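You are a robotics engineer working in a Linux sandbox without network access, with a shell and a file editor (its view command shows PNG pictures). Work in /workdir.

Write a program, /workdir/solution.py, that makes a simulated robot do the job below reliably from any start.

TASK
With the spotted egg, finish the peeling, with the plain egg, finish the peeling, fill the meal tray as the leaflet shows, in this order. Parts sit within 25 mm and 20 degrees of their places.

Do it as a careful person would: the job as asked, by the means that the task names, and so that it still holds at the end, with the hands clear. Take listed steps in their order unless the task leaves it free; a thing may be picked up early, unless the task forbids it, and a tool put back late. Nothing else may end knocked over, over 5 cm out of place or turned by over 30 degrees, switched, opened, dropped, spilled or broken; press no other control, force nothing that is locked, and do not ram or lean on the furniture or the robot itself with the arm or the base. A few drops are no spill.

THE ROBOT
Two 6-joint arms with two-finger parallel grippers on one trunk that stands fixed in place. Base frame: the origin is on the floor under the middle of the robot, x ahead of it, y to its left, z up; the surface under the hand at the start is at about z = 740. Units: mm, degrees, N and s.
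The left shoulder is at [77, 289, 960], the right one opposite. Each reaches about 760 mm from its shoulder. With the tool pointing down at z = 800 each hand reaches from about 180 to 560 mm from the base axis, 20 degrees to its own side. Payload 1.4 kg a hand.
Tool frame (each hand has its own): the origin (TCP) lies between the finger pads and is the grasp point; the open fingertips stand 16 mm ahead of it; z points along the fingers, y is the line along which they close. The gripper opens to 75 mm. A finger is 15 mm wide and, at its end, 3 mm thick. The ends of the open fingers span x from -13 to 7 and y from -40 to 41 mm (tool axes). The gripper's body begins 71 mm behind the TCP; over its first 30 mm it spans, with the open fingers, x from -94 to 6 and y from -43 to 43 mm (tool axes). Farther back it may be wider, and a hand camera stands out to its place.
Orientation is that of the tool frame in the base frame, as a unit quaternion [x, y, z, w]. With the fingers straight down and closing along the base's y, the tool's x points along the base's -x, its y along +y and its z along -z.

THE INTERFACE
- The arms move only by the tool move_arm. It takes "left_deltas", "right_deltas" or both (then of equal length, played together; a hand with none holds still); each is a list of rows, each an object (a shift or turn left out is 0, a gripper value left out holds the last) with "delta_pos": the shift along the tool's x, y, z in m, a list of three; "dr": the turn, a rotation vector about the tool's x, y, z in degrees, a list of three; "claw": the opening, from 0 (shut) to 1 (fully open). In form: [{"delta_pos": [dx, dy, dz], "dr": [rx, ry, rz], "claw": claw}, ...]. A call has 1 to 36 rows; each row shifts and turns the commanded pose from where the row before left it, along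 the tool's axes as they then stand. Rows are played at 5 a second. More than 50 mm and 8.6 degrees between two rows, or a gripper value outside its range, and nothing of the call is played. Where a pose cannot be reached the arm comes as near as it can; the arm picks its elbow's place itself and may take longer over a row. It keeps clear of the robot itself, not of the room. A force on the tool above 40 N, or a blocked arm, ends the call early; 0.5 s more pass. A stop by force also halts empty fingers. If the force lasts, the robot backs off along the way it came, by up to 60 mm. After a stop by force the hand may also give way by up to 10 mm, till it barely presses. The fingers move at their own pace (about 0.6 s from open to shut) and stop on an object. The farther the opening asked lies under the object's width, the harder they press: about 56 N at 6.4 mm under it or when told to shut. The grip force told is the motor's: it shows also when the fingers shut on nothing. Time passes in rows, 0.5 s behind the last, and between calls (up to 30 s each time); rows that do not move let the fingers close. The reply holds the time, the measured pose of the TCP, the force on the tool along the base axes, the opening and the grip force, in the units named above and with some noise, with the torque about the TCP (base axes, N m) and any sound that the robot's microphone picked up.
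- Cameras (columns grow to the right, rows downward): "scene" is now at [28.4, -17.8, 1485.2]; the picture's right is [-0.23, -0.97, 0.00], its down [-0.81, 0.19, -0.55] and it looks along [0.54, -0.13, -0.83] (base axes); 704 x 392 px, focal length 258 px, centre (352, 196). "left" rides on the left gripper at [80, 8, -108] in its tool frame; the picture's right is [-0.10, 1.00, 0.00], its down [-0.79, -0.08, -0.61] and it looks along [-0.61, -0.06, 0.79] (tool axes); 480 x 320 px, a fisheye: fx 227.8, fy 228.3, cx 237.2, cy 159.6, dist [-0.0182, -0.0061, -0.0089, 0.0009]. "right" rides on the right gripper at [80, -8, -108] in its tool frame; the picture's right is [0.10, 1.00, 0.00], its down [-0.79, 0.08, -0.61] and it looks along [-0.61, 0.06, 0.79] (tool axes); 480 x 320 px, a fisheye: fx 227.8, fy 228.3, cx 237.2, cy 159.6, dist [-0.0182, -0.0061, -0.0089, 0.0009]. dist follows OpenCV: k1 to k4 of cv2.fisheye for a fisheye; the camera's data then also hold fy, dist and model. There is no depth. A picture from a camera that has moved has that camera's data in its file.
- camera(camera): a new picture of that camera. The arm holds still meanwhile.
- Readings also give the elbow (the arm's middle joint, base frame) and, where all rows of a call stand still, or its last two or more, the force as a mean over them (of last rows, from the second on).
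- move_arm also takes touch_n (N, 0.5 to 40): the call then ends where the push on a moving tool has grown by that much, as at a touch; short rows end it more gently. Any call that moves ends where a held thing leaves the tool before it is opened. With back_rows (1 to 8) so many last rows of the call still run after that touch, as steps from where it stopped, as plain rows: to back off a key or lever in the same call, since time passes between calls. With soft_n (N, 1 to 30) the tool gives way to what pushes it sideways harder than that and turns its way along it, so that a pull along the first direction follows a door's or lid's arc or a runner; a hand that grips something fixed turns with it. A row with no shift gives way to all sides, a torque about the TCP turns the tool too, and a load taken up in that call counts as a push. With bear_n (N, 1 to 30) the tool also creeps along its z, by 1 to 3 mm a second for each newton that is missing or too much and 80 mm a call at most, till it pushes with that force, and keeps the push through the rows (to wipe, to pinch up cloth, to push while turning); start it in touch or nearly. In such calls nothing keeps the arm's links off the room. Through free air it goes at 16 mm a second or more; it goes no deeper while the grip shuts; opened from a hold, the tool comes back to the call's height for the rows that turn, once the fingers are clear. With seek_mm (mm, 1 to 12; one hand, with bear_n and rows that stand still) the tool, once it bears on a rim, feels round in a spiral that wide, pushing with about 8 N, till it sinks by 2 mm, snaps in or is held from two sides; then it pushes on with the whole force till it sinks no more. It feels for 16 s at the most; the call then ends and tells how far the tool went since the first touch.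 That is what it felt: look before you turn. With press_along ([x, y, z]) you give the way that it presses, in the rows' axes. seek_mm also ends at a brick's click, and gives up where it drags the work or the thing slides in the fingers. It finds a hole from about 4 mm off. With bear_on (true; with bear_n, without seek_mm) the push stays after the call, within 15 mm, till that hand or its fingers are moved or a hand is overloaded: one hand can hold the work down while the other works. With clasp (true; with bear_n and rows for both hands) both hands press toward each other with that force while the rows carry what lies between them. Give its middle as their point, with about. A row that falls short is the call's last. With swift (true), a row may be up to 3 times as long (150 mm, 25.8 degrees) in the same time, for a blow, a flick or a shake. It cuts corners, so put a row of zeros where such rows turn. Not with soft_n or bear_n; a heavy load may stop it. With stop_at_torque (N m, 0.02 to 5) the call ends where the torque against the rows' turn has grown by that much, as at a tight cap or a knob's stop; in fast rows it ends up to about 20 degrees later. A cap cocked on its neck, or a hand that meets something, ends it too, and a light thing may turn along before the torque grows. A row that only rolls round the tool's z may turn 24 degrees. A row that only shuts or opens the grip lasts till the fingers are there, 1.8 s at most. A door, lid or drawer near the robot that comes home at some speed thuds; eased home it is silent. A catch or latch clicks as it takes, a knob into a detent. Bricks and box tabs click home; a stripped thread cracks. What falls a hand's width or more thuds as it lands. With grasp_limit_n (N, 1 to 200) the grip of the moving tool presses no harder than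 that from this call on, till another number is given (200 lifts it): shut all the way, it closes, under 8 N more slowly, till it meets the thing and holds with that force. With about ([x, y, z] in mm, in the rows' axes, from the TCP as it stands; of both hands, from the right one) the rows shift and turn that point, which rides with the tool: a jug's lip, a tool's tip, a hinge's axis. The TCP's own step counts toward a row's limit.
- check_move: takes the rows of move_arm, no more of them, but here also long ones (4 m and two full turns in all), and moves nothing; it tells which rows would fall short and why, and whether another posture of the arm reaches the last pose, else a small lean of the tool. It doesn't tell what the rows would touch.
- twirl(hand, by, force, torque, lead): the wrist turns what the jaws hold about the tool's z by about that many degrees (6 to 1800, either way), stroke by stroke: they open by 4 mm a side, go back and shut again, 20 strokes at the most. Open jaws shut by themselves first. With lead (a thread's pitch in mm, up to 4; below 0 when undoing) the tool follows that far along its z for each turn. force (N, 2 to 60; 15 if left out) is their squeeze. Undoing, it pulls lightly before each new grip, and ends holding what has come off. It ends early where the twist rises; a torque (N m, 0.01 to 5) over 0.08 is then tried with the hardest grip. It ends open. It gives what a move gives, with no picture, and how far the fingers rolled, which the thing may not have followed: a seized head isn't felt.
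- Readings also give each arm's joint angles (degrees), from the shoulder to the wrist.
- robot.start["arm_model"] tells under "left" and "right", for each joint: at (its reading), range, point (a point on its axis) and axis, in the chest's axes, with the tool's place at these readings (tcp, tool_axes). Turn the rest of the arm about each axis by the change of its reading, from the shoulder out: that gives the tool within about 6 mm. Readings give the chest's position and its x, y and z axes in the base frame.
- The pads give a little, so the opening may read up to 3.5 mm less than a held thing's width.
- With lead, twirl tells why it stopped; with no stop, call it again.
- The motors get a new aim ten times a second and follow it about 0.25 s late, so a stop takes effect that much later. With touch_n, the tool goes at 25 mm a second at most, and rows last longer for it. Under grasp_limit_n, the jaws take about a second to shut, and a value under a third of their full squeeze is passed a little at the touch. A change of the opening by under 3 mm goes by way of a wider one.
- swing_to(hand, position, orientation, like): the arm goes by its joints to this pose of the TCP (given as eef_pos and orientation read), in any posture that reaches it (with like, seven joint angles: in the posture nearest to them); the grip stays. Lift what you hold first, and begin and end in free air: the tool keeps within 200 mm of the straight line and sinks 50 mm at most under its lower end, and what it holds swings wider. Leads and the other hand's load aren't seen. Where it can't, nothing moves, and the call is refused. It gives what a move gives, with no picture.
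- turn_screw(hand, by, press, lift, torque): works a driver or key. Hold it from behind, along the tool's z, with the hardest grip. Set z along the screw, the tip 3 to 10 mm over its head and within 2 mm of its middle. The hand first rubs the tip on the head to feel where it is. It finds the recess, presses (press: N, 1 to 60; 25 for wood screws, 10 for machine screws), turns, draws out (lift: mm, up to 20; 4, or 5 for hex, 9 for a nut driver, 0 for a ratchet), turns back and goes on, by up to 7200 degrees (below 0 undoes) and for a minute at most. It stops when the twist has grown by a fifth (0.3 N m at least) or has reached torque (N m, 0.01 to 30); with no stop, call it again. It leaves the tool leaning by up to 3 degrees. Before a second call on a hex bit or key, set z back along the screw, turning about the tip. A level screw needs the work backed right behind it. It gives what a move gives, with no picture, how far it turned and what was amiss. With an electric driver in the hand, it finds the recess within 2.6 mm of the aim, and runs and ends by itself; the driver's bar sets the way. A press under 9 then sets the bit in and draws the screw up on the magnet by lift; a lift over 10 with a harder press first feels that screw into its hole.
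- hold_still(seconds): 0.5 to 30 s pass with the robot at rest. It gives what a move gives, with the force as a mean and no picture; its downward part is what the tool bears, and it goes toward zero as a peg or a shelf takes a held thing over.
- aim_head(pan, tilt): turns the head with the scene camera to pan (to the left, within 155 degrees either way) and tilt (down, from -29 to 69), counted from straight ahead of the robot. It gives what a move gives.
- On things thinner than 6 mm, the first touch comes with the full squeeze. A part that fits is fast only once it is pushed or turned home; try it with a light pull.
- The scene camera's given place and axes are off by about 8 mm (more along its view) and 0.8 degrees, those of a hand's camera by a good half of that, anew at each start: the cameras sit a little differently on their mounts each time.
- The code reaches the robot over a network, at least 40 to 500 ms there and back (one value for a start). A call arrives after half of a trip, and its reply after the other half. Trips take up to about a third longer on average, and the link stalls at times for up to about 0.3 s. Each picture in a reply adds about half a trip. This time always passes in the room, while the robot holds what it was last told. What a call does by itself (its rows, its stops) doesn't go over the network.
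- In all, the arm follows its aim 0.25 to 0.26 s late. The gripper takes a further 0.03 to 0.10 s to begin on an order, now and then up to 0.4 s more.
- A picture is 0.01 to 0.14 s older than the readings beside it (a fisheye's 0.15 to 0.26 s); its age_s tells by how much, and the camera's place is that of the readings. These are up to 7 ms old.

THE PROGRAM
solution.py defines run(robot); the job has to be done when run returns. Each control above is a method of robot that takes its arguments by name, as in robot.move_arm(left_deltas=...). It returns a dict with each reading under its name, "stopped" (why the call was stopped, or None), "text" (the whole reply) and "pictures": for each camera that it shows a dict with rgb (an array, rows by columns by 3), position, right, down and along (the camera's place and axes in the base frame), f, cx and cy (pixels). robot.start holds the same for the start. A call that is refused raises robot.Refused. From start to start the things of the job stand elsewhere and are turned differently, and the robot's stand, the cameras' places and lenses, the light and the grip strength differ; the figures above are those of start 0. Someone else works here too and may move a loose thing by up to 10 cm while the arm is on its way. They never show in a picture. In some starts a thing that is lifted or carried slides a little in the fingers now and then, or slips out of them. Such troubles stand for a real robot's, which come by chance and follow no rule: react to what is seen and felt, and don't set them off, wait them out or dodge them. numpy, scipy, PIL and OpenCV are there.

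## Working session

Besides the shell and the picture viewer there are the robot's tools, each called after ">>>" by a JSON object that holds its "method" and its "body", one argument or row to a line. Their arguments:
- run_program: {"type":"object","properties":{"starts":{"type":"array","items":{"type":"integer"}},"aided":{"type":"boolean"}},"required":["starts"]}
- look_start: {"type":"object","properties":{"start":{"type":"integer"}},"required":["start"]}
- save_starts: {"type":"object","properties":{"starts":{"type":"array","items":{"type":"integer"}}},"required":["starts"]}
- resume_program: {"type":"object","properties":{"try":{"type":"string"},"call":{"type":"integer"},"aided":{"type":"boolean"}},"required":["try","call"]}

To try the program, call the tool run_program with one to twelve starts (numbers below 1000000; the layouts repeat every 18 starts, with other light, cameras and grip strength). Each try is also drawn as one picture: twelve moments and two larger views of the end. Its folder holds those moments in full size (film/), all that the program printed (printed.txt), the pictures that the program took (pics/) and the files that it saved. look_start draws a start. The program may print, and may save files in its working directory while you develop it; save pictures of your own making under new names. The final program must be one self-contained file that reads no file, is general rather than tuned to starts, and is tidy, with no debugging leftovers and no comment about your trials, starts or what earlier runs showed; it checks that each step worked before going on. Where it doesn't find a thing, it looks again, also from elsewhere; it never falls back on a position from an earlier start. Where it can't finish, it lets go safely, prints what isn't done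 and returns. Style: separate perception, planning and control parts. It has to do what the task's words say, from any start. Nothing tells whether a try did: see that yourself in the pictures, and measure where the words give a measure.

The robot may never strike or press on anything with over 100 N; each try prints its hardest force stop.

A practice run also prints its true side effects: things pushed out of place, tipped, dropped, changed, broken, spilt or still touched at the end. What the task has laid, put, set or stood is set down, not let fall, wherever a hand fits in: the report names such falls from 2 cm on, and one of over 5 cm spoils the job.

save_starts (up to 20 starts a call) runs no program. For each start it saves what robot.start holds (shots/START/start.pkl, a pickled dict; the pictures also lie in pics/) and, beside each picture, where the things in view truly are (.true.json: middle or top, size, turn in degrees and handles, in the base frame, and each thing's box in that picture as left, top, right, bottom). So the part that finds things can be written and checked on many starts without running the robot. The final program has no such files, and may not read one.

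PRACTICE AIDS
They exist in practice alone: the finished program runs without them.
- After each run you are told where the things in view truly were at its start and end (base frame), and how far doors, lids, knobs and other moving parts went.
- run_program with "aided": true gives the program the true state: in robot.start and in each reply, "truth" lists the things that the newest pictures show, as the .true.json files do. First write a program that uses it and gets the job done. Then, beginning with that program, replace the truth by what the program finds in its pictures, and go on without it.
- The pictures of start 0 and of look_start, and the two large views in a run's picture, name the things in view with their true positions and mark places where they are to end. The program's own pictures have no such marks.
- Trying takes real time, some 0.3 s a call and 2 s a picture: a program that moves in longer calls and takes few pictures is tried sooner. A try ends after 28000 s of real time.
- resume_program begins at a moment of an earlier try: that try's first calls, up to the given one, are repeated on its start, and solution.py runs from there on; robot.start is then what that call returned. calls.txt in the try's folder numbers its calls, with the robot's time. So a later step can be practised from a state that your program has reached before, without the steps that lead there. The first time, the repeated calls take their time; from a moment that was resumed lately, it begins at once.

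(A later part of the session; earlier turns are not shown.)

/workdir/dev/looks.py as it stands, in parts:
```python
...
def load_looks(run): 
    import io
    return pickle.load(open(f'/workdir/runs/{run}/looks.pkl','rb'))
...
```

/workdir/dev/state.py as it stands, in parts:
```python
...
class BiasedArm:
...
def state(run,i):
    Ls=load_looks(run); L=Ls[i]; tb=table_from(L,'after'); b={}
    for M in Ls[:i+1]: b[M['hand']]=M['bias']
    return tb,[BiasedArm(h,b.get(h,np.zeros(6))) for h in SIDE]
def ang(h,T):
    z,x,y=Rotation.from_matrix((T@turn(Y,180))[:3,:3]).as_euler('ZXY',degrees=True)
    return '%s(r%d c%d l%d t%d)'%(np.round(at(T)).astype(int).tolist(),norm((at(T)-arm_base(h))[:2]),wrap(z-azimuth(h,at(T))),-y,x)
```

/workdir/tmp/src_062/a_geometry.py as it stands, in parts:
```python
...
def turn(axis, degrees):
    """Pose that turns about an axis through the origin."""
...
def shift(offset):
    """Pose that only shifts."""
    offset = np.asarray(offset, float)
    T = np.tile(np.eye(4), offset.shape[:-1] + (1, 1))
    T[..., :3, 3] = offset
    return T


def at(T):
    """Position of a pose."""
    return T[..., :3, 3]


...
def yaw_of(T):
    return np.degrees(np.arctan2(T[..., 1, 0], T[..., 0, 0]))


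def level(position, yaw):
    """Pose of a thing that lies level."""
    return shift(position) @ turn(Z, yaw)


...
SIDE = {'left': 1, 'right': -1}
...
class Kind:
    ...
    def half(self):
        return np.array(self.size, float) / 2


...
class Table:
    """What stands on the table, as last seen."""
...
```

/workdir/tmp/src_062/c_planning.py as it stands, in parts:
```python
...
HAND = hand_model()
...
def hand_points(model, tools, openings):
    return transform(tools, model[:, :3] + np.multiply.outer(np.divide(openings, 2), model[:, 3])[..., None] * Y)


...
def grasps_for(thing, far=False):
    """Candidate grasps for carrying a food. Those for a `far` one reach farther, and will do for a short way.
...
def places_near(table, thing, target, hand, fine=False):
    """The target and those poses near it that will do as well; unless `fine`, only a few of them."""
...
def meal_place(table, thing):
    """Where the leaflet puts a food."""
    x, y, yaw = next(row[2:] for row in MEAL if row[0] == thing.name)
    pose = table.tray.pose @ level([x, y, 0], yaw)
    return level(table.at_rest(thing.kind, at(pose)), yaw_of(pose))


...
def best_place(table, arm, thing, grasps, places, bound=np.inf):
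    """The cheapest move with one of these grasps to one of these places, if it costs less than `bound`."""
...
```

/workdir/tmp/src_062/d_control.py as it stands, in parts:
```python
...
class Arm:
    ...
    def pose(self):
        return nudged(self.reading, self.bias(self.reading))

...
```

```bash
cd /workdir && cat dev/serveonly.py dev/off.py dev/state.py dev/t.sh dev/brief.sh; sed -n 80,120p dev/trace.py
```

```text
def _work(self):
    table = self.table
    self.find_all()
    self.examine(table.dish, *table.eggs)
    self.fill_tray()
Job.work = _work
# offline helpers
import pickle,json,glob,sys,time
for _f in sorted(glob.glob('/workdir/src/[a-e]_*.py')): exec(compile(open(_f).read(),_f,'exec'))
np.set_printoptions(precision=1,suppress=True,linewidth=170)
KIND={'spotted egg':EGG,'plain egg':EGG,'steel meal tray':TRAY,'rice cake roll':ROLL,'fried tempeh':TEMPEH,'chilli sauce tub':TUB,'tangerine':TANGERINE,'green peeling dish':DISH,'serving platter':PLATTER}
def readpose(r,h):
    T=shift(r[h+'_eef_pos']); T[:3,:3]=Rotation.from_quat(r[h+'_orientation']).as_matrix(); return T
def truepose(t): return level(np.array(t['centre'],float),t['yaw'])
def draw(im,view,kind,pose,col=(0,255,255),k=1):
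    for q in view.project(silhouette(view,transform(pose,kind.outline),3 if kind.size[0]<150 else 8)[0]):
        cv2.circle(im,tuple(np.round((q+.5)*k-.5).astype(int)),0 if k<2 else 1,col,-1)
def sheet(ims,cols,out='/workdir/tmp/a.png'):
    H=max(i.shape[0] for i in ims);W=max(i.shape[1] for i in ims)
    ims=[cv2.copyMakeBorder(np.ascontiguousarray(i),0,H-i.shape[0],0,W-i.shape[1],0) for i in ims]
    while len(ims)%cols: ims.append(ims[0]*0)
    cv2.imwrite(out,np.vstack([np.hstack(ims[i:i+cols]) for i in range(0,len(ims),cols)]))
exec(open('/workdir/dev/looks.py').read())
class BiasedArm:
    def __init__(s,h,bias=np.zeros(6)): s.hand=h; s.shunned=[]; s.b=bias; s.pose=parking(h)
    def reach_margin(s,T,*c):
        T=nudged(T,-s.b); return np.min([reach_margin(s.hand,P) for P in (T,*(f(T) for f in c))],0)
def state(run,i):
    Ls=load_looks(run); L=Ls[i]; tb=table_from(L,'after'); b={}
    for M in Ls[:i+1]: b[M['hand']]=M['bias']
    return tb,[BiasedArm(h,b.get(h,np.zeros(6))) for h in SIDE]
def ang(h,T):
    z,x,y=Rotation.from_matrix((T@turn(Y,180))[:3,:3]).as_euler('ZXY',degrees=True)
    return '%s(r%d c%d l%d t%d)'%(np.round(at(T)).astype(int).tolist(),norm((at(T)-arm_base(h))[:2]),wrap(z-azimuth(h,at(T))),-y,x)
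#!/bin/sh
# t.sh RUN FROMLOOK TOLOOK [width]
grep -vE "plan cpu.*None|relay cpu|area" runs/$1/trace.txt | awk -v a="look#$2 " -v b="look#$3 " 'index($0,a){f=1} f{print} index($0,b){f=0}' | sed 's/bias \[[^]]*\] //' | cut -c1-${4:-200}; echo
#!/bin/sh
# brief.sh RUN : the outline of a trace
grep -E "SETBACK|CLING|SERVED|PEELED|DRAWN|end pics|Traceback|Error|>>" runs/$1/trace.txt | sed 's/is not where it was expected/lost/; s/the commanded pose.*//' | cut -c1-130 | awk '{k=$3$4$5$6$7; if(k==p){n++} else {if(n)print "   (+" n " more)"; n=0; print}; p=k} END{if(n)print "   (+" n " more)"}'
_wrap(Job, 'draw_nearer', lambda r, t, s, e: _log('DRAWN', e.name, r, at(e.pose), yaw_of(e.pose)))
_wrap(None, 'relay_places', lambda r, t, *a: _log('relay cpu%.1f' % t, r and len(r.cost)))
_rec0 = Job.recover
def _rec(s):
    _log('SETBACK', s.setback); _S['n'] = _S.get('n', 0) + 1
    if _S['n'] > 14: raise RuntimeError('too many setbacks')
    return _rec0(s)
Job.recover = _rec
_run0 = run
def run(robot):
    try: _run0(_Robot(robot))
    except Exception: _log(_tb.format_exc()); print(_tb.format_exc()[-500:])
    finally: _log('end pics', _S['pics'], 'cpu %.0f' % _time.process_time()); _pickle.dump(_LOOKS, open('looks.pkl', 'wb'))
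_MOV = open('moves.txt', 'w', buffering=1); _play0 = Arm._play
def _play(s, commands, *a, **k):
    try: _play0(s, commands, *a, **k)
    finally: print(_S['calls'], len(commands), _ang(s.hand, s.pose), 'cmd-read', step_between(s.reading, commands[-1]), 'trim', s.trim, 'open', s.opening, 'F', s.reply[s.hand + '_ft_force'], 'j', s.reply.get(s.hand + '_joint angles'), file=_MOV)
Arm._play = _play
```

```bash
cd /workdir && sed -n 1,305p src/c_planning.py; sed -n 424,560p src/c_planning.py
```

```text
# ======================================================================
# Planning
# ======================================================================

HOVER = 55.0            # how far the hand waits and looks above a grasp or a place
RELEASE_GAP = 2.0       # room that each finger needs to let go
SLACK = 2.5             # how much less room will do for a move that is under way
PINCHED = 100.0         # a move that costs this much is too tight to begin, though one that is under way goes on
PLATFORM_EDGE, PLATFORM_TOP = 180.0, 900.0


# ---------------------------------------------------------------- clearance

def hand_model():
    """Points on the hand (tool frame): x, y, z, how it moves with the half opening, room it needs."""
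    sections = ((16, (-6, 0, 6), 3, 0), (10, (-9, 7), 4.5, 0), (4, (-13, -3, 7), 6, 0), (-3, (-18, 7), 8, 0),
                (-11, (-24, -8, 7), 10, 1), (-20, (-35, 7), 13, 1), (-30, (-48, -20, 7), 17, 2),
                (-41, (-70, -32, 7), 22, 2), (-52, (-92, -64, -36, -14, 7), 27, 4))
    fingers = [(x, side * y, z, side, room) for z, xs, thickness, room in sections
               for x in xs for y in (0, thickness) for side in (1, -1)]
    body = [(x, y, z, 0, 5) for x in (-94, -60, -27, 6) for y in (-43, 0, 43) for z in (-60, -100)]
    camera_and_wrist = [(90, 0, -121, 0, 28), (45, 0, -110, 0, 22), (-44, 0, -166, 0, 60)]
    return np.array(fingers + body + camera_and_wrist, float)


HAND = hand_model()
FINGERTIPS = HAND[HAND[:, 2] >= 10]


def hand_points(model, tools, openings):
    return transform(tools, model[:, :3] + np.multiply.outer(np.divide(openings, 2), model[:, 3])[..., None] * Y)


def distance_to_things(things, points):
    """Distance to the nearest of the things. A food makes way for a light push, so reaching into one counts for less."""
    distance = np.full(points.shape[:-1], 99.0)
    for thing in things:
        radius = np.hypot(*thing.kind.half[:2])
        near = (abs(points - at(thing.pose)) < np.array([radius, radius, thing.kind.half[2]]) + 75).all(-1)
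        gap = thing.distance(points[near])
        distance[near] = np.minimum(distance[near], gap if thing.kind in HOLLOWS else gap - gap.clip(-6, 0) * 5 / 6)
    return distance


def distance_to_room(table, points, top=True):
    """Distance to the robot's platform, the leaflet and the table top."""
    distance = np.maximum(points[..., 0] - PLATFORM_EDGE, points[..., 2] - PLATFORM_TOP)
    if top:
        distance = np.minimum(distance, points[..., 2] - TABLE_Z)
    if table.leaflet is not None:
        local = transform(inverse(table.leaflet @ turn(Y, LEAFLET_LEAN)), points)
        outside = np.maximum(np.maximum(-local[..., 0], abs(local[..., 1]) - LEAFLET_WIDTH / 2), local[..., 2] - LEAFLET_LENGTH)
        distance = np.minimum(distance, outside - 8)
    return distance


def others(table, thing):
    return [other for other in table.things if other is not thing]


def hand_clearance(table, things, tools, openings, model=HAND):
    points = hand_points(model, tools, openings)
    return (np.minimum(distance_to_things(things, points), distance_to_room(table, points)) - model[:, 4]).min(-1)


def ring_round(kind, height):
    """Points round a food (its own frame) at a height above its underside."""
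    inset = kind.edge - np.sqrt(kind.edge ** 2 - max(kind.edge - height, 0) ** 2)
    ring = rounded_rectangle(*(2 * (kind.half[:2] - inset)), kind.corner - inset, height - kind.half[2])
    return along_loop(ring, 11.0)[0]


def side_room(table, thing, poses):
    """Room beside a food that lies at each of these poses."""
    rings = [ring_round(thing.kind, height) for height in (8, thing.kind.half[2] + 2)]
    points = transform(levelled(poses), np.vstack([*rings, np.zeros(3)]))
    things = others(table, thing)
    room = distance_to_things([other for other in things if other.kind not in HOLLOWS], points)
    for vessel in (other for other in things if other.kind in HOLLOWS):
        room = np.minimum(room, vessel.distance(points, floor=False))
    return room.min(-1)


def lifted(tools, height=HOVER):
    return shift(height * Z) @ tools


def raised(tools, height=HOVER):
    """The poses higher up in the plane of the fingers, in which the open hand comes and goes."""
    closing = tools[..., :3, 1]
    up = Z - closing * closing[..., 2:]
    return shift(height * up / up[..., 2:].clip(0.3)) @ tools


def shortfall(value, plenty, least, slack=0.0):
    """A cost that is 0 from `plenty` on and grows to 1 at `least`. Below that it is pinched for a `slack`, then endless."""
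    cost = ramp(value, plenty, least) ** 2 + (value < least) * PINCHED * (1 + least - value)
    return np.where(value < least - slack, np.inf, cost)


def nearness(tools, pose):
    """1 for tool poses that lie over or under a pose and are turned like it, falling to 0 for others."""
    return ramp(norm((at(tools) - at(pose))[..., :2]), 80, 10) * ramp(angle_between(tools, pose), 40, 0)


def habit_cost(arm, tools):
    """Cost for leaving the pose that the arm has, and for going back to one where it met a setback."""
    return 1.5 * (1 - nearness(tools, arm.pose)) + sum(2.5 * nearness(tools, pose) for pose in arm.shunned)


def posture_cost(arm, tools):
    """Cost of working at these poses: for slanting, and for coming near the end of the arm's reach."""
    lean, tilt = np.degrees(np.arcsin(tools[..., 2, :2].clip(-1, 1))).T * [[-1], [1]]
    margin = arm.reach_margin(tools, lifted, raised)
    return ((lean - 5) / 35) ** 2 + (tilt / 25) ** 2 + 3 * shortfall(margin, 18, 2, 1.5) + habit_cost(arm, tools)


def crowding_cost(table, thing, tools, widths, gaps, least):
    """Cost for the want of room when the hand comes down to these poses with its fingers
    `gaps` away from a thing, and closes on it."""
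    around = others(table, thing)
    room = np.minimum(hand_clearance(table, around, tools, widths + 2 * gaps),
                      hand_clearance(table, around, tools, widths + gaps / 2, FINGERTIPS))
    free = room >= least - SLACK
    for height in (12, 30):
        room[free] = np.minimum(room[free], hand_clearance(table, around, raised(tools[free], height), (widths + 2 * gaps)[free]))
    return 4 * shortfall(room, 7, least, SLACK)


# ---------------------------------------------------------------- grasps

@dataclass
class Grasps:
    """Ways of gripping one thing; each field has one entry for each way."""
    tool: np.ndarray
    width: np.ndarray
    gap: np.ndarray
    cost: np.ndarray

    def __getitem__(self, which):
        return Grasps(*(field[which] for field in vars(self).values()))

    def __add__(self, other):
        return Grasps(*map(np.concatenate, zip(vars(self).values(), vars(other).values())))


def width_along(kind, directions):
    """What the fingers must span to close on a food along these directions (its own frame)."""
    if kind in (EGG, TANGERINE):
        return norm(directions * kind.size)
    dx, dy, dz = abs(directions).T
    if kind is TUB:
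        return kind.size[1] + 10 * dz
    square = np.hypot(dy, dz)
    return (kind.size[1] + 13 * dx) / square + (kind is TEMPEH) * kind.size[2] * dz


def either_way(*values):
    return sorted({0, *values, *np.negative(values)})


def tools_at(thing, closing, lean, tilt, overlap, offset=0.0, height=0.0):
    """Tool poses whose fingertips reach `overlap` past a point of a thing, and the widths that they span.
    The point lies `offset` along the thing and `height` above its middle."""
    frame = levelled(thing.pose)
    tools = (frame @ shift(np.outer(offset, X) + np.outer(height, Z)) @ tool_attitude(closing, lean, tilt)
             @ shift(np.outer(overlap - FINGERTIP, Z) + np.outer(np.clip(overlap / 5, 0, 3), X)))
    return tools, width_along(thing.kind, (inverse(frame) @ tools)[:, :3, 1])


def with_gaps(tools, widths, costs):
    """Grasps with a generous and with a tight gap between the open fingers and the thing."""
    gaps = np.minimum(9, (FULL_OPENING - 2 - widths) / 2)
    grasps = Grasps(tools, widths, gaps, costs) + Grasps(tools, widths, np.minimum(gaps, 4.5), costs + 1)
    return grasps[grasps.gap > 4]


def tipped_grasps(tub):
    """Grasps of a tub that has tipped over: on its side, across its lid or from lid to bottom; on its lid, across its wall."""
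    closing, lean, tilt, overlap = combinations(np.arange(0, 360, 90), np.arange(-31, 54, 6), either_way(12, 24), [10, 6])
    on_side, across = tub.pose[2, 2] > 0, closing % 180 > 0
    tools = tools_at(tub, closing, lean, tilt, overlap, 10 * across * on_side, np.where(across, 2.5, 7))[0]
    square = across | (abs(tools[:, :3, 1] @ tub.pose[:3, 2]) > 0.99)
    widths = np.where(across, 48 if on_side else 42, 30)
    return with_gaps(tools[square], widths[square], ((10 - overlap[square]) / 4) ** 2)


def grasps_for(thing, far=False):
    """Candidate grasps for carrying a food. Those for a `far` one reach farther, and will do for a short way.
    A fallen one may lie where only its upper half is free."""
    kind = thing.kind
    if is_tipped(kind, thing.pose):
        return tipped_grasps(thing)
    closings = np.arange(0, 360, 15) if kind.period in (0, 360) else [90, 270]
    leans = np.r_[np.arange(-31, 48, 6), 50, 53] if not far else np.r_[np.arange(-31, 42, 6), np.arange(44, 54, 1.5)]
    tilts = either_way(*{TEMPEH: (), TUB: (10, 20) if far else ()}.get(kind, (10, 20, 28)))
    heights = kind.half[2] - np.array([6.5, 4]) if kind in (TEMPEH, TUB) else [0, 5, 10] if thing.fallen else [0]
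    offsets = either_way(*{ROLL: (12, 24, 34, 42), TEMPEH: (10, 20)}.get(kind, ()))
    offsets = [offset for offset in offsets if far or abs(offset) < 0.21 * kind.size[0]]
    closing, lean, tilt, overlap, offset, height = combinations(closings, leans, tilts, [10, 6], offsets, heights)
    tools, widths = tools_at(thing, closing, lean, tilt, overlap, offset, height)
    lengthwise = abs(dot(tools[:, :3, 1], thing.pose[:3, 0])) * (kind.period > 0)
    return with_gaps(tools, widths, 40 * lengthwise ** 2 * (1 - lengthwise ** 2) + (offset / 22) ** 2
                     + ((10 - overlap) / 6) ** 2 + ((height - heights[0]) / 2.7) ** 2)


def end_grasps(egg):
    """Grasps by an egg's ends, where the pads can't catch the loose pieces that still lean on its flanks."""
    grasps = grasps_for(egg)
    return grasps[abs(unit(grasps.tool[:, :3, 1] * [1, 1, 0]) @ egg.pose[:3, 0]) > 0.92]


def scoops_for(table, roll):
    """Grasps of a far roll with the hand on its side and wide open, the lower finger at the roll's foot.
    That finger must get down to the floor, so it needs room over any rim before the roll."""
    closing, lean, tilt, offset = combinations(np.add.outer([90, 270], either_way(10)).ravel(), np.arange(-37, 44, 5),
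                                               np.outer([-1, 1], [37, 42, 47, 52, 56]).ravel(), either_way(12, 24))
    tools, widths = tools_at(roll, closing, lean, tilt, np.ones(len(lean)), offset, np.zeros(len(lean)))
    gaps = (FULL_OPENING - 3 - widths) / 2
    tools = tools @ shift(np.outer(np.sign(tools[:, 2, 1]) * (gaps - 1.5), Y))
    lowest = hand_points(FINGERTIPS, tools, widths + 2 * gaps)[..., 2].min(-1)
    tools = raised(tools, (at(roll.pose)[2] - ROLL.half[2] + 1.5 - lowest)[:, None])
    scoops = Grasps(tools, widths, gaps, (offset / 12) ** 2 + (wrap(closing, 90) / 6) ** 2 + ramp(abs(tilt), 42, 56))
    scoops = scoops[np.maximum(*(reach_margin(hand, tools) for hand in SIDE)) > -10]
    rims = [vessel for vessel in table.vessels if not vessel.covers(at(roll.pose))]
    room = distance_to_things(rims, hand_points(HAND, scoops.tool, scoops.width + 2 * scoops.gap)).min(-1)
    return replace(scoops, cost=scoops.cost + 4 * shortfall(room, 14, 6, SLACK))


def far_grasps(table, thing):
    grasps = grasps_for(thing, far=True)
    return grasps + scoops_for(table, thing) if thing.kind is ROLL else grasps


def is_scoop(tool):
    return abs(tool[2, 1]) > 0.55


def centred(holds):
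    """Poses in the tool's frame, moved to the middle between the fingers."""
    return shift(-at(holds) * Y) @ holds


def gripped(thing, tool):
    """The pose of a thing in the tool's frame, once the closing fingers have squared and centred it."""
    skew = wrap(yaw_of(tool @ turn(Z, 90)) - 90 - yaw_of(thing.pose), 180) * (thing.kind.period == 180)
    return centred(inverse(nudged(tool, np.r_[0, 0, 0, -skew * Z])) @ thing.pose)


def is_close(A, B, looks):
    """Whether what a hand sees from one pose still holds at another; after some looks, less will do."""
    return norm(at(A) - at(B)) < 18 + 6 * looks and angle_between(A, B) < 14 + 3 * looks


def feasible_grasps(table, arm, thing, grasps, batch=250):
    """Those grasps that the arm can take, with their whole cost, in batches from the cheapest on."""
    fingertips = hand_points(np.array([[0, 4, FINGERTIP, 1], [0, -4, FINGERTIP, -1]]), grasps.tool, grasps.width)
    costs = grasps.cost + posture_cost(arm, grasps.tool) + litter_at(table, fingertips, 16).sum(-1) / 50
    grasps = replace(grasps, cost=costs)[np.argsort(costs)[:np.isfinite(costs).sum()]]
    for first in range(0, len(grasps.cost), batch):
        some = grasps[first:first + batch]
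        least = some.cost[0]
        some.cost = some.cost + crowding_cost(table, thing, some.tool, some.width, some.gap, 1.0)
        clear = hand_clearance(table, [thing], some.tool, some.width + 2 * some.gap) > 0
        yield least, some[np.isfinite(some.cost) & clear]


# ---------------------------------------------------------------- places

@dataclass
class Places:
    """Poses in which a thing may be laid down, and what each costs."""
    pose: np.ndarray
    cost: np.ndarray
    play: float = RELEASE_GAP   # room that the hand needs there on each side


def with_slants(kind, poses, costs, fine=False):
    """Places at these level poses, with the slants at which a kind may be let go; if `fine`, with more of them."""
    rolls = {EGG: np.arange(-180, 180, 12), ROLL: either_way(8, 15, 24), TANGERINE: either_way(12), TEMPEH: either_way(7)}
    pitches = {EGG: either_way(9), TANGERINE: either_way(12)}.get(kind, either_way(4, 8) if fine else [0])
    which, roll, pitch = combinations(np.flatnonzero(np.isfinite(costs)), rolls.get(kind, [0]), pitches)
    per_roll, per_pitch = {EGG: (0, 1 / 9), TANGERINE: (1 / 12, 1 / 9), ROLL: (1 / 12, 1 / 4)}.get(kind, (1 / 6, 1 / 4))
    return Places(poses[which] @ turn(Y, pitch) @ turn(X, roll), costs[which] + (per_roll * roll) ** 2 + (per_pitch * pitch) ** 2)


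def places_near(table, thing, target, hand, fine=False):
    """The target and those poses near it that will do as well; unless `fine`, only a few of them."""
    kind = thing.kind
    yaws = np.arange(0, 360, 15) if not kind.period else np.add.outer(np.arange(0, 360, kind.period), either_way(4, 8)).ravel()
    inward = np.outer([6, 12], unit((arm_base(hand) - at(target)) * [1, 1, 0]))
    moves = np.vstack([inward, transform(attitude(target), np.stack(combinations(*[either_way(2.5, 5, 8)] * 2, [0]), -1))])
    move, yaw = combinations(np.arange(len(moves)), yaws)
    poses = shift(moves[move]) @ target @ turn(Z, yaw)
    twins = [replace(food, pose=meal_place(table, food)) for food in others(table, thing) if food.kind is kind]
    left_for_twin = distance_to_things(twins, transform(poses, ring_round(kind, kind.half[2]))).min(-1)
    costs = ((norm(moves[move]) / 9) ** 2 + (wrap(yaw, kind.period or 15) / (4 if kind is EGG else 7)) ** 2
             + 3 * shortfall(side_room(table, thing, poses), 4, -1, SLACK) + 4 * ramp(left_for_twin, 10, 0) ** 2)
    aside = costs.reshape(len(moves), -1)[len(inward):]
    aside[aside.argsort(0).argsort(0) >= (25 if fine else 1)] = np.inf
    return with_slants(kind, poses, costs, fine)


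def meal_place(table, thing):
def spare_places(table, thing):
    """Free places within easy reach, not far from a thing; also such a little higher, in case the fingertips stick out.
    The tub may have tipped over, so it is let go as upright as the hand can turn it, and at worst on its side."""
    def cost_of(poses):
        return norm(at(poses) - at(thing.pose)) / 110 + 4 * ramp(strain(thing.kind, poses), 500, 650)

    yaws = yaw_of(thing.pose) + (np.arange(0, 360, 30) if thing.kind is TUB else np.arange(-60, 61, 20))
    poses, costs = free_places(table, thing, ground_grid(at(thing.pose), 308, 28), yaws, cost_of, 400)
    if thing.kind is TUB:
        which, slant = combinations(np.arange(len(costs)), either_way(10, 20, 28, ON_SIDE, 100))
        return Places(tipped(poses[which], slant), costs[which] + np.minimum((slant / 10) ** 2, 15 + abs(slant) / 10))
    which, height = combinations(np.arange(len(costs)), [0, 7, 14])
    return with_slants(thing.kind, lifted(poses[which], height[:, None]), costs[which] + 2 * height, True)


# ---------------------------------------------------------------- far things

TUG = 30.0      # how far a vessel may be drawn to make room behind it


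def strain(kind, poses):
    """How hard a thing is to reach: its distance from the handier arm, and more if a long one lies crosswise."""
    def for_hand(hand):
        across = np.sin(np.radians(yaw_of(poses) - azimuth(hand, at(poses)))) ** 2
        return norm((at(poses) - arm_base(hand))[..., :2]) + 120 * across * (kind.period == 180)

    return np.minimum(*map(for_hand, SIDE))


def distance_out(thing):
    """How far a thing lies from the nearer arm."""
    return min(norm((at(thing.pose) - arm_base(hand))[:2]) for hand in SIDE)


def wall_before(table, thing):
    """The tray or the dish if a thing lies just behind it, where the fingers find little room; else None."""
    gaps = {vessel: gap_to(vessel, at(thing.pose)) for vessel in (table.tray, table.dish)}
    return next((vessel for vessel, gap in gaps.items()
                 if min(gaps.values()) > 0 and gap < 100 and at(vessel.pose)[0] < at(thing.pose)[0]), None)


def nearer_roll_first(table):
    """The rolls are alike, so let the first be the one that is easier to reach; it may lie in the other's way."""
    rolls = [food for food in table.things if food.kind is ROLL]
    for roll, pose in zip(rolls, sorted((roll.pose for roll in rolls), key=lambda pose: strain(ROLL, pose))):
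        roll.pose = pose


def match_rolls(table):
    """Let the rolls trade names if more of them then lie in their places."""
    def served(rolls):
        return sum(is_served(table, roll, 25, 20) for roll in rolls)

    first, second = (food for food in table.foods if food.kind is ROLL)
    if served([replace(first, pose=second.pose), replace(second, pose=first.pose)]) > served([first, second]):
        first.pose, second.pose = second.pose, first.pose


def nearer_places(table, thing):
    """Free places not far off at which a far thing would be easier to grip."""
    def cost_of(poses):
        gain = strain(thing.kind, thing.pose) - strain(thing.kind, poses)
        return 10 * shortfall(gain, 170, 15) + norm(at(poses) - at(thing.pose)) / 120

    yaws = yaw_of(thing.pose) + np.arange(-80, 81, 20)
    return with_slants(thing.kind, *free_places(table, thing, ground_grid(at(thing.pose), 330, 26), yaws, cost_of, 700))


def pressing_poses(arm, thing):
    """Tool poses that lay the shut fingers flat on top of a thing, and their costs."""
    offset, heading, pitch, roll, past = combinations(
        either_way(*{ROLL: (20, 36), TEMPEH: (18,)}.get(thing.kind, ())), either_way(10, 20),
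        np.arange(36, 70, 4), [-90, -75, 75, 90], [30, 24, 18, 12, 6])
    points = transform(thing.pose, np.outer(offset, X)) + (thing.kind.half[2] + 25) * Z
    yaw = azimuth(arm.hand, points) + heading
    tools = (level(points, yaw) @ shift(np.outer(past, X)) @ tool_attitude(90, pitch) @ turn(Z, roll) @ shift(-FINGERTIP * Z))
    for _ in range(5):
        gaps = thing.distance(hand_points(HAND[HAND[:, 2] > -20], tools, np.zeros(len(tools)))).min(-1)
        tools = shift(-np.outer(gaps, Z)) @ tools
    costs = (3 * shortfall(arm.reach_margin(tools), 8, 1.5) + (heading / 20) ** 2 + (offset / 30) ** 2
             + ((30 - past) / 11) ** 2 + abs(abs(roll) - 90) / 40 + abs(pitch - 52) / 30 + 2 * habit_cost(arm, tools))
    best = np.argsort(costs)[:min(400, np.isfinite(costs).sum())]
    return tools[best], costs[best]


def plan_draw(table, thing, arm, bound):
    """The move that presses the fingers on a far thing and draws it nearer, short of the others; or None."""
    def crowding(tools):
        return 4 * shortfall(hand_clearance(table, others(table, thing), lifted(tools, -3), np.zeros(len(tools))), 10, 1)

    tools, costs = pressing_poses(arm, thing)
    if not len(tools):
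        return None
    costs, move = costs + crowding(tools), None
    aside, length = combinations(either_way(20, 40, 60, 80), [15, 26, 38, 50])
    strokes = shift(-length[:, None] * turn(Z, azimuth(arm.hand, at(thing.pose)) + aside)[:, :3, 0])
    gains = strain(thing.kind, thing.pose) - strain(thing.kind, strokes @ thing.pose)
    least_room = min(2, side_room(table, thing, thing.pose[None])[0] - 0.2)
    worth = 8 * shortfall(gains, 50, 2) + 4 * shortfall(side_room(table, thing, strokes @ thing.pose), 25, least_room)
    for k in np.argsort(worth):
        if worth[k] + costs.min() >= bound:
            break
        total = worth[k] + costs + crowding(strokes[k] @ tools)
        if total.min() < bound:
            tool, bound = tools[total.argmin()], total.min()
            move = Move(arm, Grasps(tool, 0.0, 0.0, bound), strokes[k] @ tool, bound)
    return move


def plan_tug(table, vessel, arm, bound):
    """The move that dips the shut fingers into a vessel and draws it nearer by its wall; or None."""
    ahead, aside, closing, lean = combinations(np.arange(10, 140, 5), either_way(12, 24), [45, 90, 135], [0, 12, 24])
    tips = np.c_[at(vessel.pose)[0] - ahead, at(vessel.pose)[1] + aside, np.full(len(ahead), TABLE_Z + 12)]
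    tools, shut = shift(tips) @ tool_attitude(closing, lean) @ shift(-FINGERTIP * Z), np.zeros(len(ahead))
    steps = np.arange(6, 22, 2)
    touching = np.array([hand_clearance(table, [vessel], shift(-step * X) @ tools, shut) < 0 for step in steps])
    costs = (4 * shortfall(hand_clearance(table, table.things, tools, shut), 8, 4, SLACK) + posture_cost(arm, tools)
             + (aside / 15) ** 2 + 3 * ramp(ahead, 80, 0) + np.where(touching.any(0), 0, np.inf))
    best = costs.argmin()
    around = [thing for thing in others(table, vessel) if thing not in table.contents(vessel)]
    rim = transform(shift(-TUG * X) @ vessel.pose, ring_round(vessel.kind, vessel.kind.half[2]))
    if costs[best] >= bound or distance_to_things(around, rim).min() < -1:
        return None
    end = shift(-(steps[touching[:, best].argmax()] + TUG) * X) @ tools[best]
    return Move(arm, Grasps(tools[best], 0.0, 0.0, costs[best]), end, costs[best])


# ---------------------------------------------------------------- peeling

# A piece of shell comes off when something has slid some way over it: the pads do that on the
# flanks, and the floor of the dish on the underside and the blunt end.

RUB_FROM, RUB_TO = 3.0, 16.0    # how far the fingertips reach past the egg's middle before and after a rub
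SCOUR_SWAY = 9.0                # how far an egg is drawn over the floor to each side


def off_flanks(egg, tools):
```

```bash
cd /workdir && grep -n "MEAL" -A10 src/a_geometry.py src/b_perception.py | head -60; cat dev/looks.py; grep -l "no way to go on" runs/0[456]*/printed.txt | while read f; do echo $f $(grep -c "tray leaves no way" $f) $(grep -c "leaves no way" $f); done
```

```text
src/a_geometry.py:267:MEAL = (('spotted egg', EGG, -98.0, 55.7, 90.0), ('plain egg', EGG, -48.8, 55.7, 90.0),
src/a_geometry.py-268-        ('first roll', ROLL, -54.4, -22.7, 0.0), ('second roll', ROLL, -54.4, -68.7, 0.0),
src/a_geometry.py-269-        ('tempeh', TEMPEH, 78.8, -45.7, 0.0), ('tub', TUB, 22.5, 55.7, 0.0),
src/a_geometry.py-270-        ('tangerine', TANGERINE, 95.8, 55.7, 0.0))
src/a_geometry.py-271-
src/a_geometry.py-272-# An egg's x points to its pointed end and its z to the patch that is already peeled.
src/a_geometry.py-273-# The shell that is left is in four pieces: opposite the patch, on the blunt end, and on both flanks.
src/a_geometry.py-274-UNDERSIDE, CAP, FLANKS = 'underside', 'blunt end', 'flanks'
src/a_geometry.py-275-
src/a_geometry.py-276-# The edge of that shell: degrees round from the patch, and degrees from the pointed end.
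src/a_geometry.py-277-SHELL_EDGE = np.array([[-180, 52], [-92, 43], [-55, 48], [-42, 58], [-30, 72], [-38, 103], [-20, 113], [-4, 121],
--
src/a_geometry.py:360:        self.foods = [Thing(name, kind) for name, kind, *_ in MEAL]
src/a_geometry.py-361-        self.everything = [self.dish, self.tray, self.platter, *self.foods]
src/a_geometry.py-362-        self.leaflet = None
src/a_geometry.py-363-        self.litter = np.zeros(DISH_FLOOR.shape[:2])    # 1 where loose shell was last seen on the dish's floor
src/a_geometry.py-364-
src/a_geometry.py-365-    @property
src/a_geometry.py-366-    def vessels(self):
src/a_geometry.py-367-        return [vessel for vessel in (self.dish, self.tray, self.platter) if vessel.pose is not None]
src/a_geometry.py-368-
src/a_geometry.py-369-    @property
src/a_geometry.py-370-    def things(self):
exec(open('/workdir/dev/off.py').read())
def load_looks(run): 
    import io
    return pickle.load(open(f'/workdir/runs/{run}/looks.pkl','rb'))
def view_of(L,after=True):
    bgr=cv2.imdecode(L['jpg'],1); pic=dict(L['picture'],rgb=bgr[...,::-1].copy())
    tool1=nudged(L['reading'],L['bias']); tool0=nudged(L['reading'],L['bias0'])
    tool=tool1 if after else tool0
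    v=View(pic,camera_pose(pic),L['tint']); v.pose=tool@inverse(tool1)@L['cam']; hide_hand(v,tool,L['opening'])
    return v,tool,bgr
def table_from(L,key='before'):
    tb=Table(); tb.leaflet=L['leaflet']
    for t in [tb.dish,tb.tray,tb.platter]+tb.foods: t.pose=L[key].get(t.name)
    return tb
def named(tb,n): return next(t for t in [tb.dish,tb.tray,tb.platter]+tb.foods if t.name==n)
def overlay(L,crop=None,k=1,label='',tb=None,shown=None,v=None):
    v0,tool,bgr=view_of(L); v=v or v0; tb=tb or table_from(L,'after'); shown=L['shown'] if shown is None else shown
    im=cv2.resize(bgr,None,fx=k,fy=k,interpolation=cv2.INTER_CUBIC)
    for t in tb.things:
        if gap_to(t,at(tool))<200:
            col=(0,255,255) if t.name in shown else (255,255,0) if t.name==L['held'] else (0,0,255)
            draw(im,v,t.kind,t.pose,col,k)
            if t.kind is EGG:
                P,N=on_egg(np.array([0,0,0,0.]),np.array([10,45,80,110.])); P=transform(t.pose,P); N=transform(attitude(t.pose),N)
                for q,n,p in zip(v.project(P),N,P):
                    if dot(n,at(v.pose)-p)>0: cv2.circle(im,tuple(np.round((q+.5)*k-.5).astype(int)),2,(255,0,0),-1)
    if crop is not None:
        c=v.project(at(named(tb,crop[0]).pose)); h=crop[1]
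        im=cv2.copyMakeBorder(im,*[int(400*k)]*4,0); x,y=((c.clip(-100,600)+400)*k).astype(int); h=int(h*k); im=im[y-h:y+h,x-h:x+h].copy()
    cv2.putText(im,label,(3,14),0,.5,(255,255,255),1); return im
if __name__=='__main__' and len(sys.argv)>3 and sys.argv[0].endswith('looks.py'):
    Ls=load_looks(sys.argv[1]); cols=int(sys.argv[2]); k=float(sys.argv[3]); crop=None if sys.argv[4]=='-' else (sys.argv[4].split(':')[0],int(sys.argv[4].split(':')[1]))
    sheet([overlay(Ls[int(i)],crop,k,i) for i in sys.argv[5:]],cols)
runs/041_start38/printed.txt 1 1
runs/041_start39/printed.txt 3 3
runs/041_start89/printed.txt 0 1
runs/046_start200/printed.txt 9 9
runs/053_start230/printed.txt 1 1
runs/054_start12/printed.txt 1 1
runs/054_start2/printed.txt 1 1
runs/054_start3/printed.txt 1 1
runs/054_start5/printed.txt 1 1
runs/057_start0/printed.txt 0 6
runs/057_start11/printed.txt 0 8
runs/057_start4/printed.txt 6 12
runs/057_start6/printed.txt 3 6
runs/063_start282/printed.txt 3 3
```

```bash
cd /workdir && cat > tmp/f282.py <<'EOF'
exec(open('/workdir/dev/state.py').read())
def mk(tray=(574,12,175)):
    tb=Table()
    tb.tray.pose=level([tray[0],tray[1],753],tray[2]); tb.dish.pose=level([541,281,755],-90); tb.platter.pose=level([580,-264,747],-90)
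    for f in tb.foods[:3]: f.pose=meal_place(tb,f)
    n={f.name:f for f in tb.foods}
    n['second roll'].pose=level([653,-253,762],-79); n['tempeh'].pose=level([544,-224,753],-85); n['tub'].pose=level([351,-91,754],0); n['tangerine'].pose=level([471,-245,767],0)
    return tb,n
def last_cost(tb,arms,thing):
    grasps = grasps_for(thing)
    lowest = (hand_points(HAND, grasps.tool, grasps.width + 18)[..., 2] - HAND[:, 4]).min(-1)
    grasps = grasps[lowest > at(thing.pose)[2] - thing.kind.half[2] + 1.5]
    return [best_place(tb, arm, thing, grasps, places_near(tb, thing, meal_place(tb,thing), arm.hand)) for arm in arms]
if __name__=='__main__':
  L=load_looks('058_start11')[3]; print(at(L['leaflet']),yaw_of(L['leaflet']))
  arms=[BiasedArm(h) for h in SIDE]
  for leaf in (None,L['leaflet']):
    for dy,dyaw in [(0,0),(3,0),(6,0),(9,0),(12,0),(0,5),(0,-5),(5,5),(5,-5)]:
        tb,n=mk(); tb.leaflet=leaf
        n['first roll'].pose=shift([0,dy,0])@n['first roll'].pose@turn(Z,dyaw)
        ms=last_cost(tb,arms,n['second roll'])
        print(dy,dyaw,[m and ('%.1f'%m.cost,ang(m.arm.hand,m.place)) for m in ms])
EOF
python tmp/f282.py; ls runs/063_start282/pics | sed -n 1,10p; cat runs/063_start282/pics/000_scene.true.json 2>/dev/null | head -c 600
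```

```text
[789.5 -42.7 740. ] -0.8181818181818175
0 0 [('5.8', '[627, 76, 769](r609 c16 l35 t0)'), ('577.0', '[603, 80, 767](r662 c-47 l41 t24)')]
3 0 [('6.6', '[628, 77, 768](r609 c16 l35 t-2)'), ('707.4', '[598, 76, 768](r655 c-43 l41 t15)')]
6 0 [('8.6', '[605, 79, 769](r587 c21 l29 t-1)'), ('1065.9', '[598, 77, 767](r657 c-48 l41 t18)')]
9 0 [('13.4', '[594, 81, 770](r577 c21 l23 t-5)'), None]
12 0 [('925.8', '[593, 82, 769](r576 c17 l29 t5)'), None]
0 5 [('5.4', '[627, 76, 769](r609 c16 l35 t0)'), ('18.2', '[598, 77, 767](r657 c-48 l41 t18)')]
0 -5 [('6.3', '[628, 77, 768](r609 c16 l35 t-2)'), ('720.3', '[598, 76, 768](r655 c-43 l41 t15)')]
5 5 [('7.4', '[616, 79, 769](r598 c20 l35 t0)'), ('661.8', '[598, 76, 768](r655 c-43 l41 t15)')]
5 -5 [('10.5', '[634, 77, 768](r615 c8 l35 t-1)'), ('1106.8', '[603, 81, 767](r663 c-44 l41 t18)')]
0 0 [('5.8', '[627, 76, 769](r609 c16 l35 t0)'), ('577.0', '[603, 80, 767](r662 c-47 l41 t24)')]
3 0 [('6.6', '[628, 77, 768](r609 c16 l35 t-2)'), ('707.4', '[598, 76, 768](r655 c-43 l41 t15)')]
6 0 [('8.6', '[605, 79, 769](r587 c21 l29 t-1)'), ('1065.9', '[598, 77, 767](r657 c-48 l41 t18)')]
9 0 [('13.4', '[594, 81, 770](r577 c21 l23 t-5)'), None]
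12 0 [('925.8', '[593, 82, 769](r576 c17 l29 t5)'), None]
0 5 [('5.4', '[627, 76, 769](r609 c16 l35 t0)'), ('18.2', '[598, 77, 767](r657 c-48 l41 t18)')]
0 -5 [('6.3', '[628, 77, 768](r609 c16 l35 t-2)'), ('720.3', '[598, 76, 768](r655 c-43 l41 t15)')]
5 5 [('7.4', '[616, 79, 769](r598 c20 l35 t0)'), ('661.8', '[598, 76, 768](r655 c-43 l41 t15)')]
5 -5 [('10.5', '[634, 77, 768](r615 c8 l35 t-1)'), ('1106.8', '[603, 81, 767](r663 c-44 l41 t18)')]
000_left.json
000_left.png
000_right.json
000_right.png
000_scene.json
000_scene.png
005_scene.json
005_scene.png
009_left.json
009_left.png
```

```bash
cd /workdir && python - <<'EOF'
import cv2,numpy as np
ims=[cv2.resize(cv2.imread(f'runs/063_start282/pics/{n}.png'),None,fx=1.3,fy=1.3) for n in ('430_right','440_right','448_left','462_right','476_left','499_left')]
cv2.imwrite('tmp/a.png',np.vstack([np.hstack(ims[:3]),np.hstack(ims[3:])]))
EOF
```

```text
(no output)
```

View /workdir/tmp/a.png

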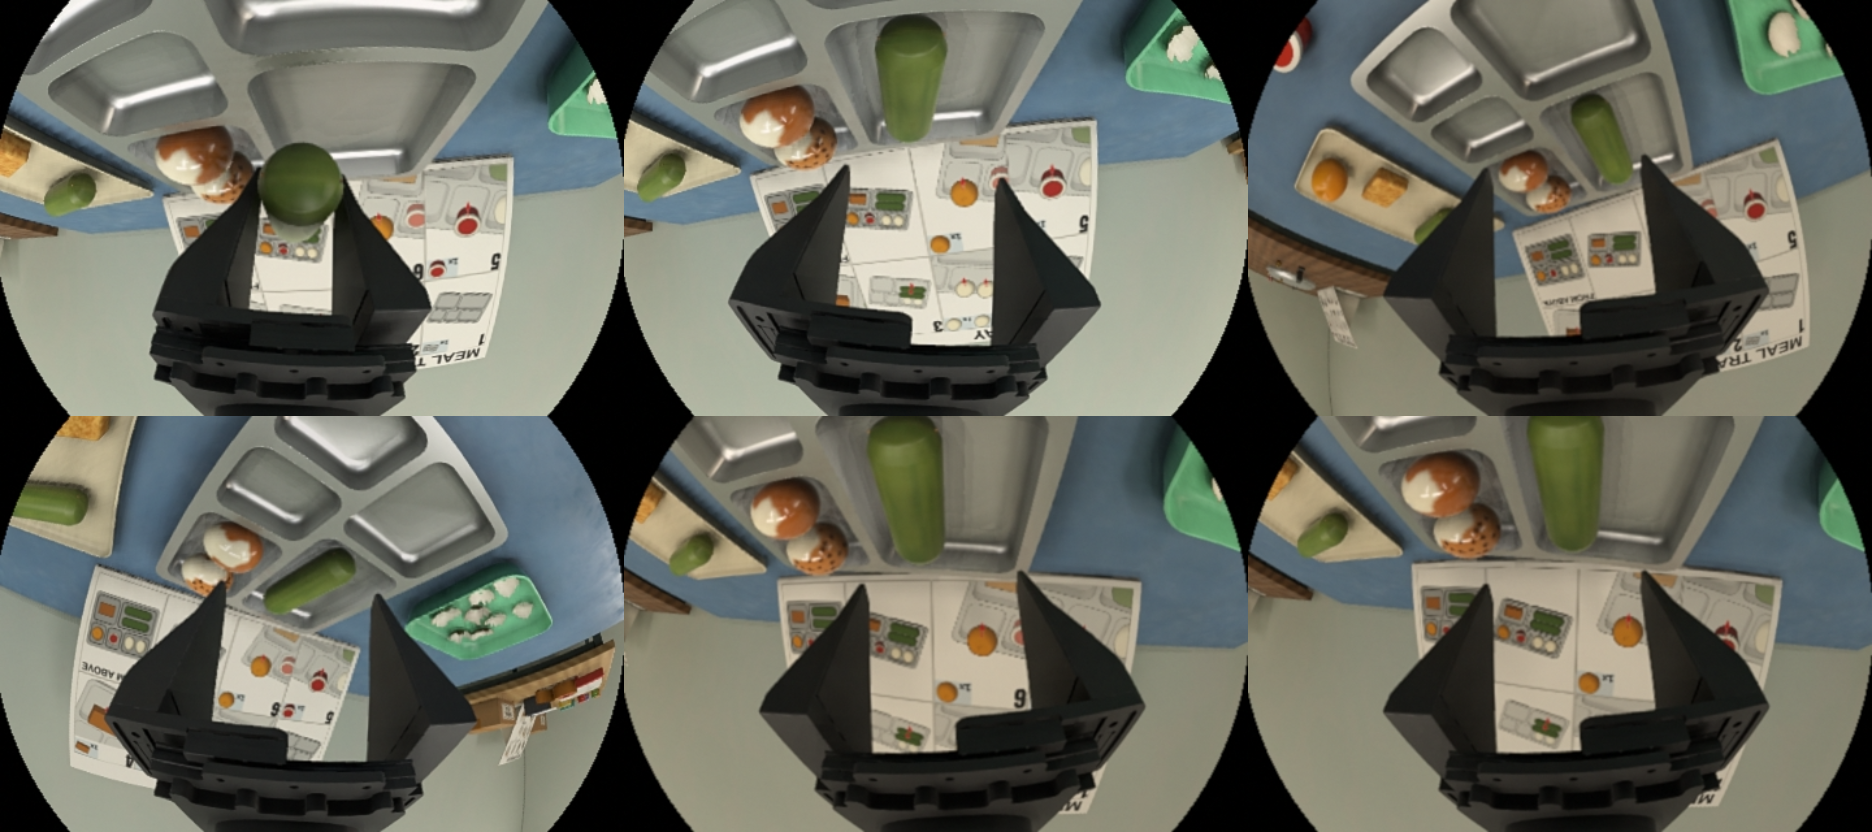

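```bash
cd /workdir && ls dev; tail -30 runs/054_start12/solution.py
```

```text
beforeafter.py
biasdata.py
blocked.py
boxpose.py
brief.sh
cal.py
cling.py
clingbench.py
clingview.py
crops.py
dish.py
drawplan.py
dropover.py
dropviews.py
e1.py
e2.py
e3.py
e4.py
e5.py
e6.py
e7.py
e8.py
ed.py
eggbench.py
eggdata.py
eggdishbench.py
eggfit.py
eggserve.py
eggstat.py
eggtex.py
eggtex2.py
eggtex3.py
eggtray.py
eggtraybench.py
eggview.py
endcheck.py
endpics.py
endring.py
ends.py
far.py
fk.py
forceblock.py
forcecling.py
kin.py
layouts.py
lib0.py
logcling.py
looks.py
missed.py
mont.py
moved.py
multi.py
nearmap.py
off.py
pb.sh
peelonly.py
peelplan.py
per0.py
perchbench.py
perchshow.py
perchwhy.py
pick.py
pics.py
plan.py
platter.py
release.py
replay.py
rollonly.py
rolltest.py
scoopwatch.py
scoreplot.py
scores.py
serveonly.py
serveplan.py
shots.py
side.py
side2.py
sideview.py
slips.py
stancebench.py
stancecache.py
stanceshow.py
state.py
steep.py
t.sh
tipplan.py
tipshow.py
tiptub.py
trace.py
traybench.py
traybench.sh
trayerr.py
trayshow.py
tubbench.py
tubshow.py
viewprobe.py
wedge.py
x1.py
    finally: print(_S['calls'], len(commands), _ang(s.hand, s.pose), 'cmd-read', step_between(s.reading, commands[-1]), 'trim', s.trim, 'open', s.opening, 'F', s.reply[s.hand + '_ft_force'], 'j', s.reply.get(s.hand + '_joint angles'), file=_MOV)
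Arm._play = _play


_wrap(None, 'raggedness', lambda r, t, v, e: _log('CLING', e.name, '%.2f' % r))
_wrap(Job, 'make_room', lambda r, t, s, f: _log('CLING make room for', f.name))


def _work(self):
    table = self.table
    self.find_all()
    self.examine(table.dish, *table.eggs)
    self.fill_tray()
Job.work = _work


_mp0 = meal_place; _off = [True]
def meal_place(table, thing):
    p = _mp0(table, thing)
    return p @ shift(-15 * Y) if _off[0] and thing.name == 'first roll' else p
_sv1 = Job.serve
def _sv(s, f):
    _sv1(s, f)
    if f.name == 'first roll': _off[0] = False
Job.serve = _sv
_pn0 = places_near
def places_near(table, thing, target, hand, fine=False):
    if _off[0] and thing.name == 'first roll':
        poses = target @ turn(Z, np.array([0., 180])); return with_slants(thing.kind, poses, np.zeros(2), fine)
    return _pn0(table, thing, target, hand, fine)
```

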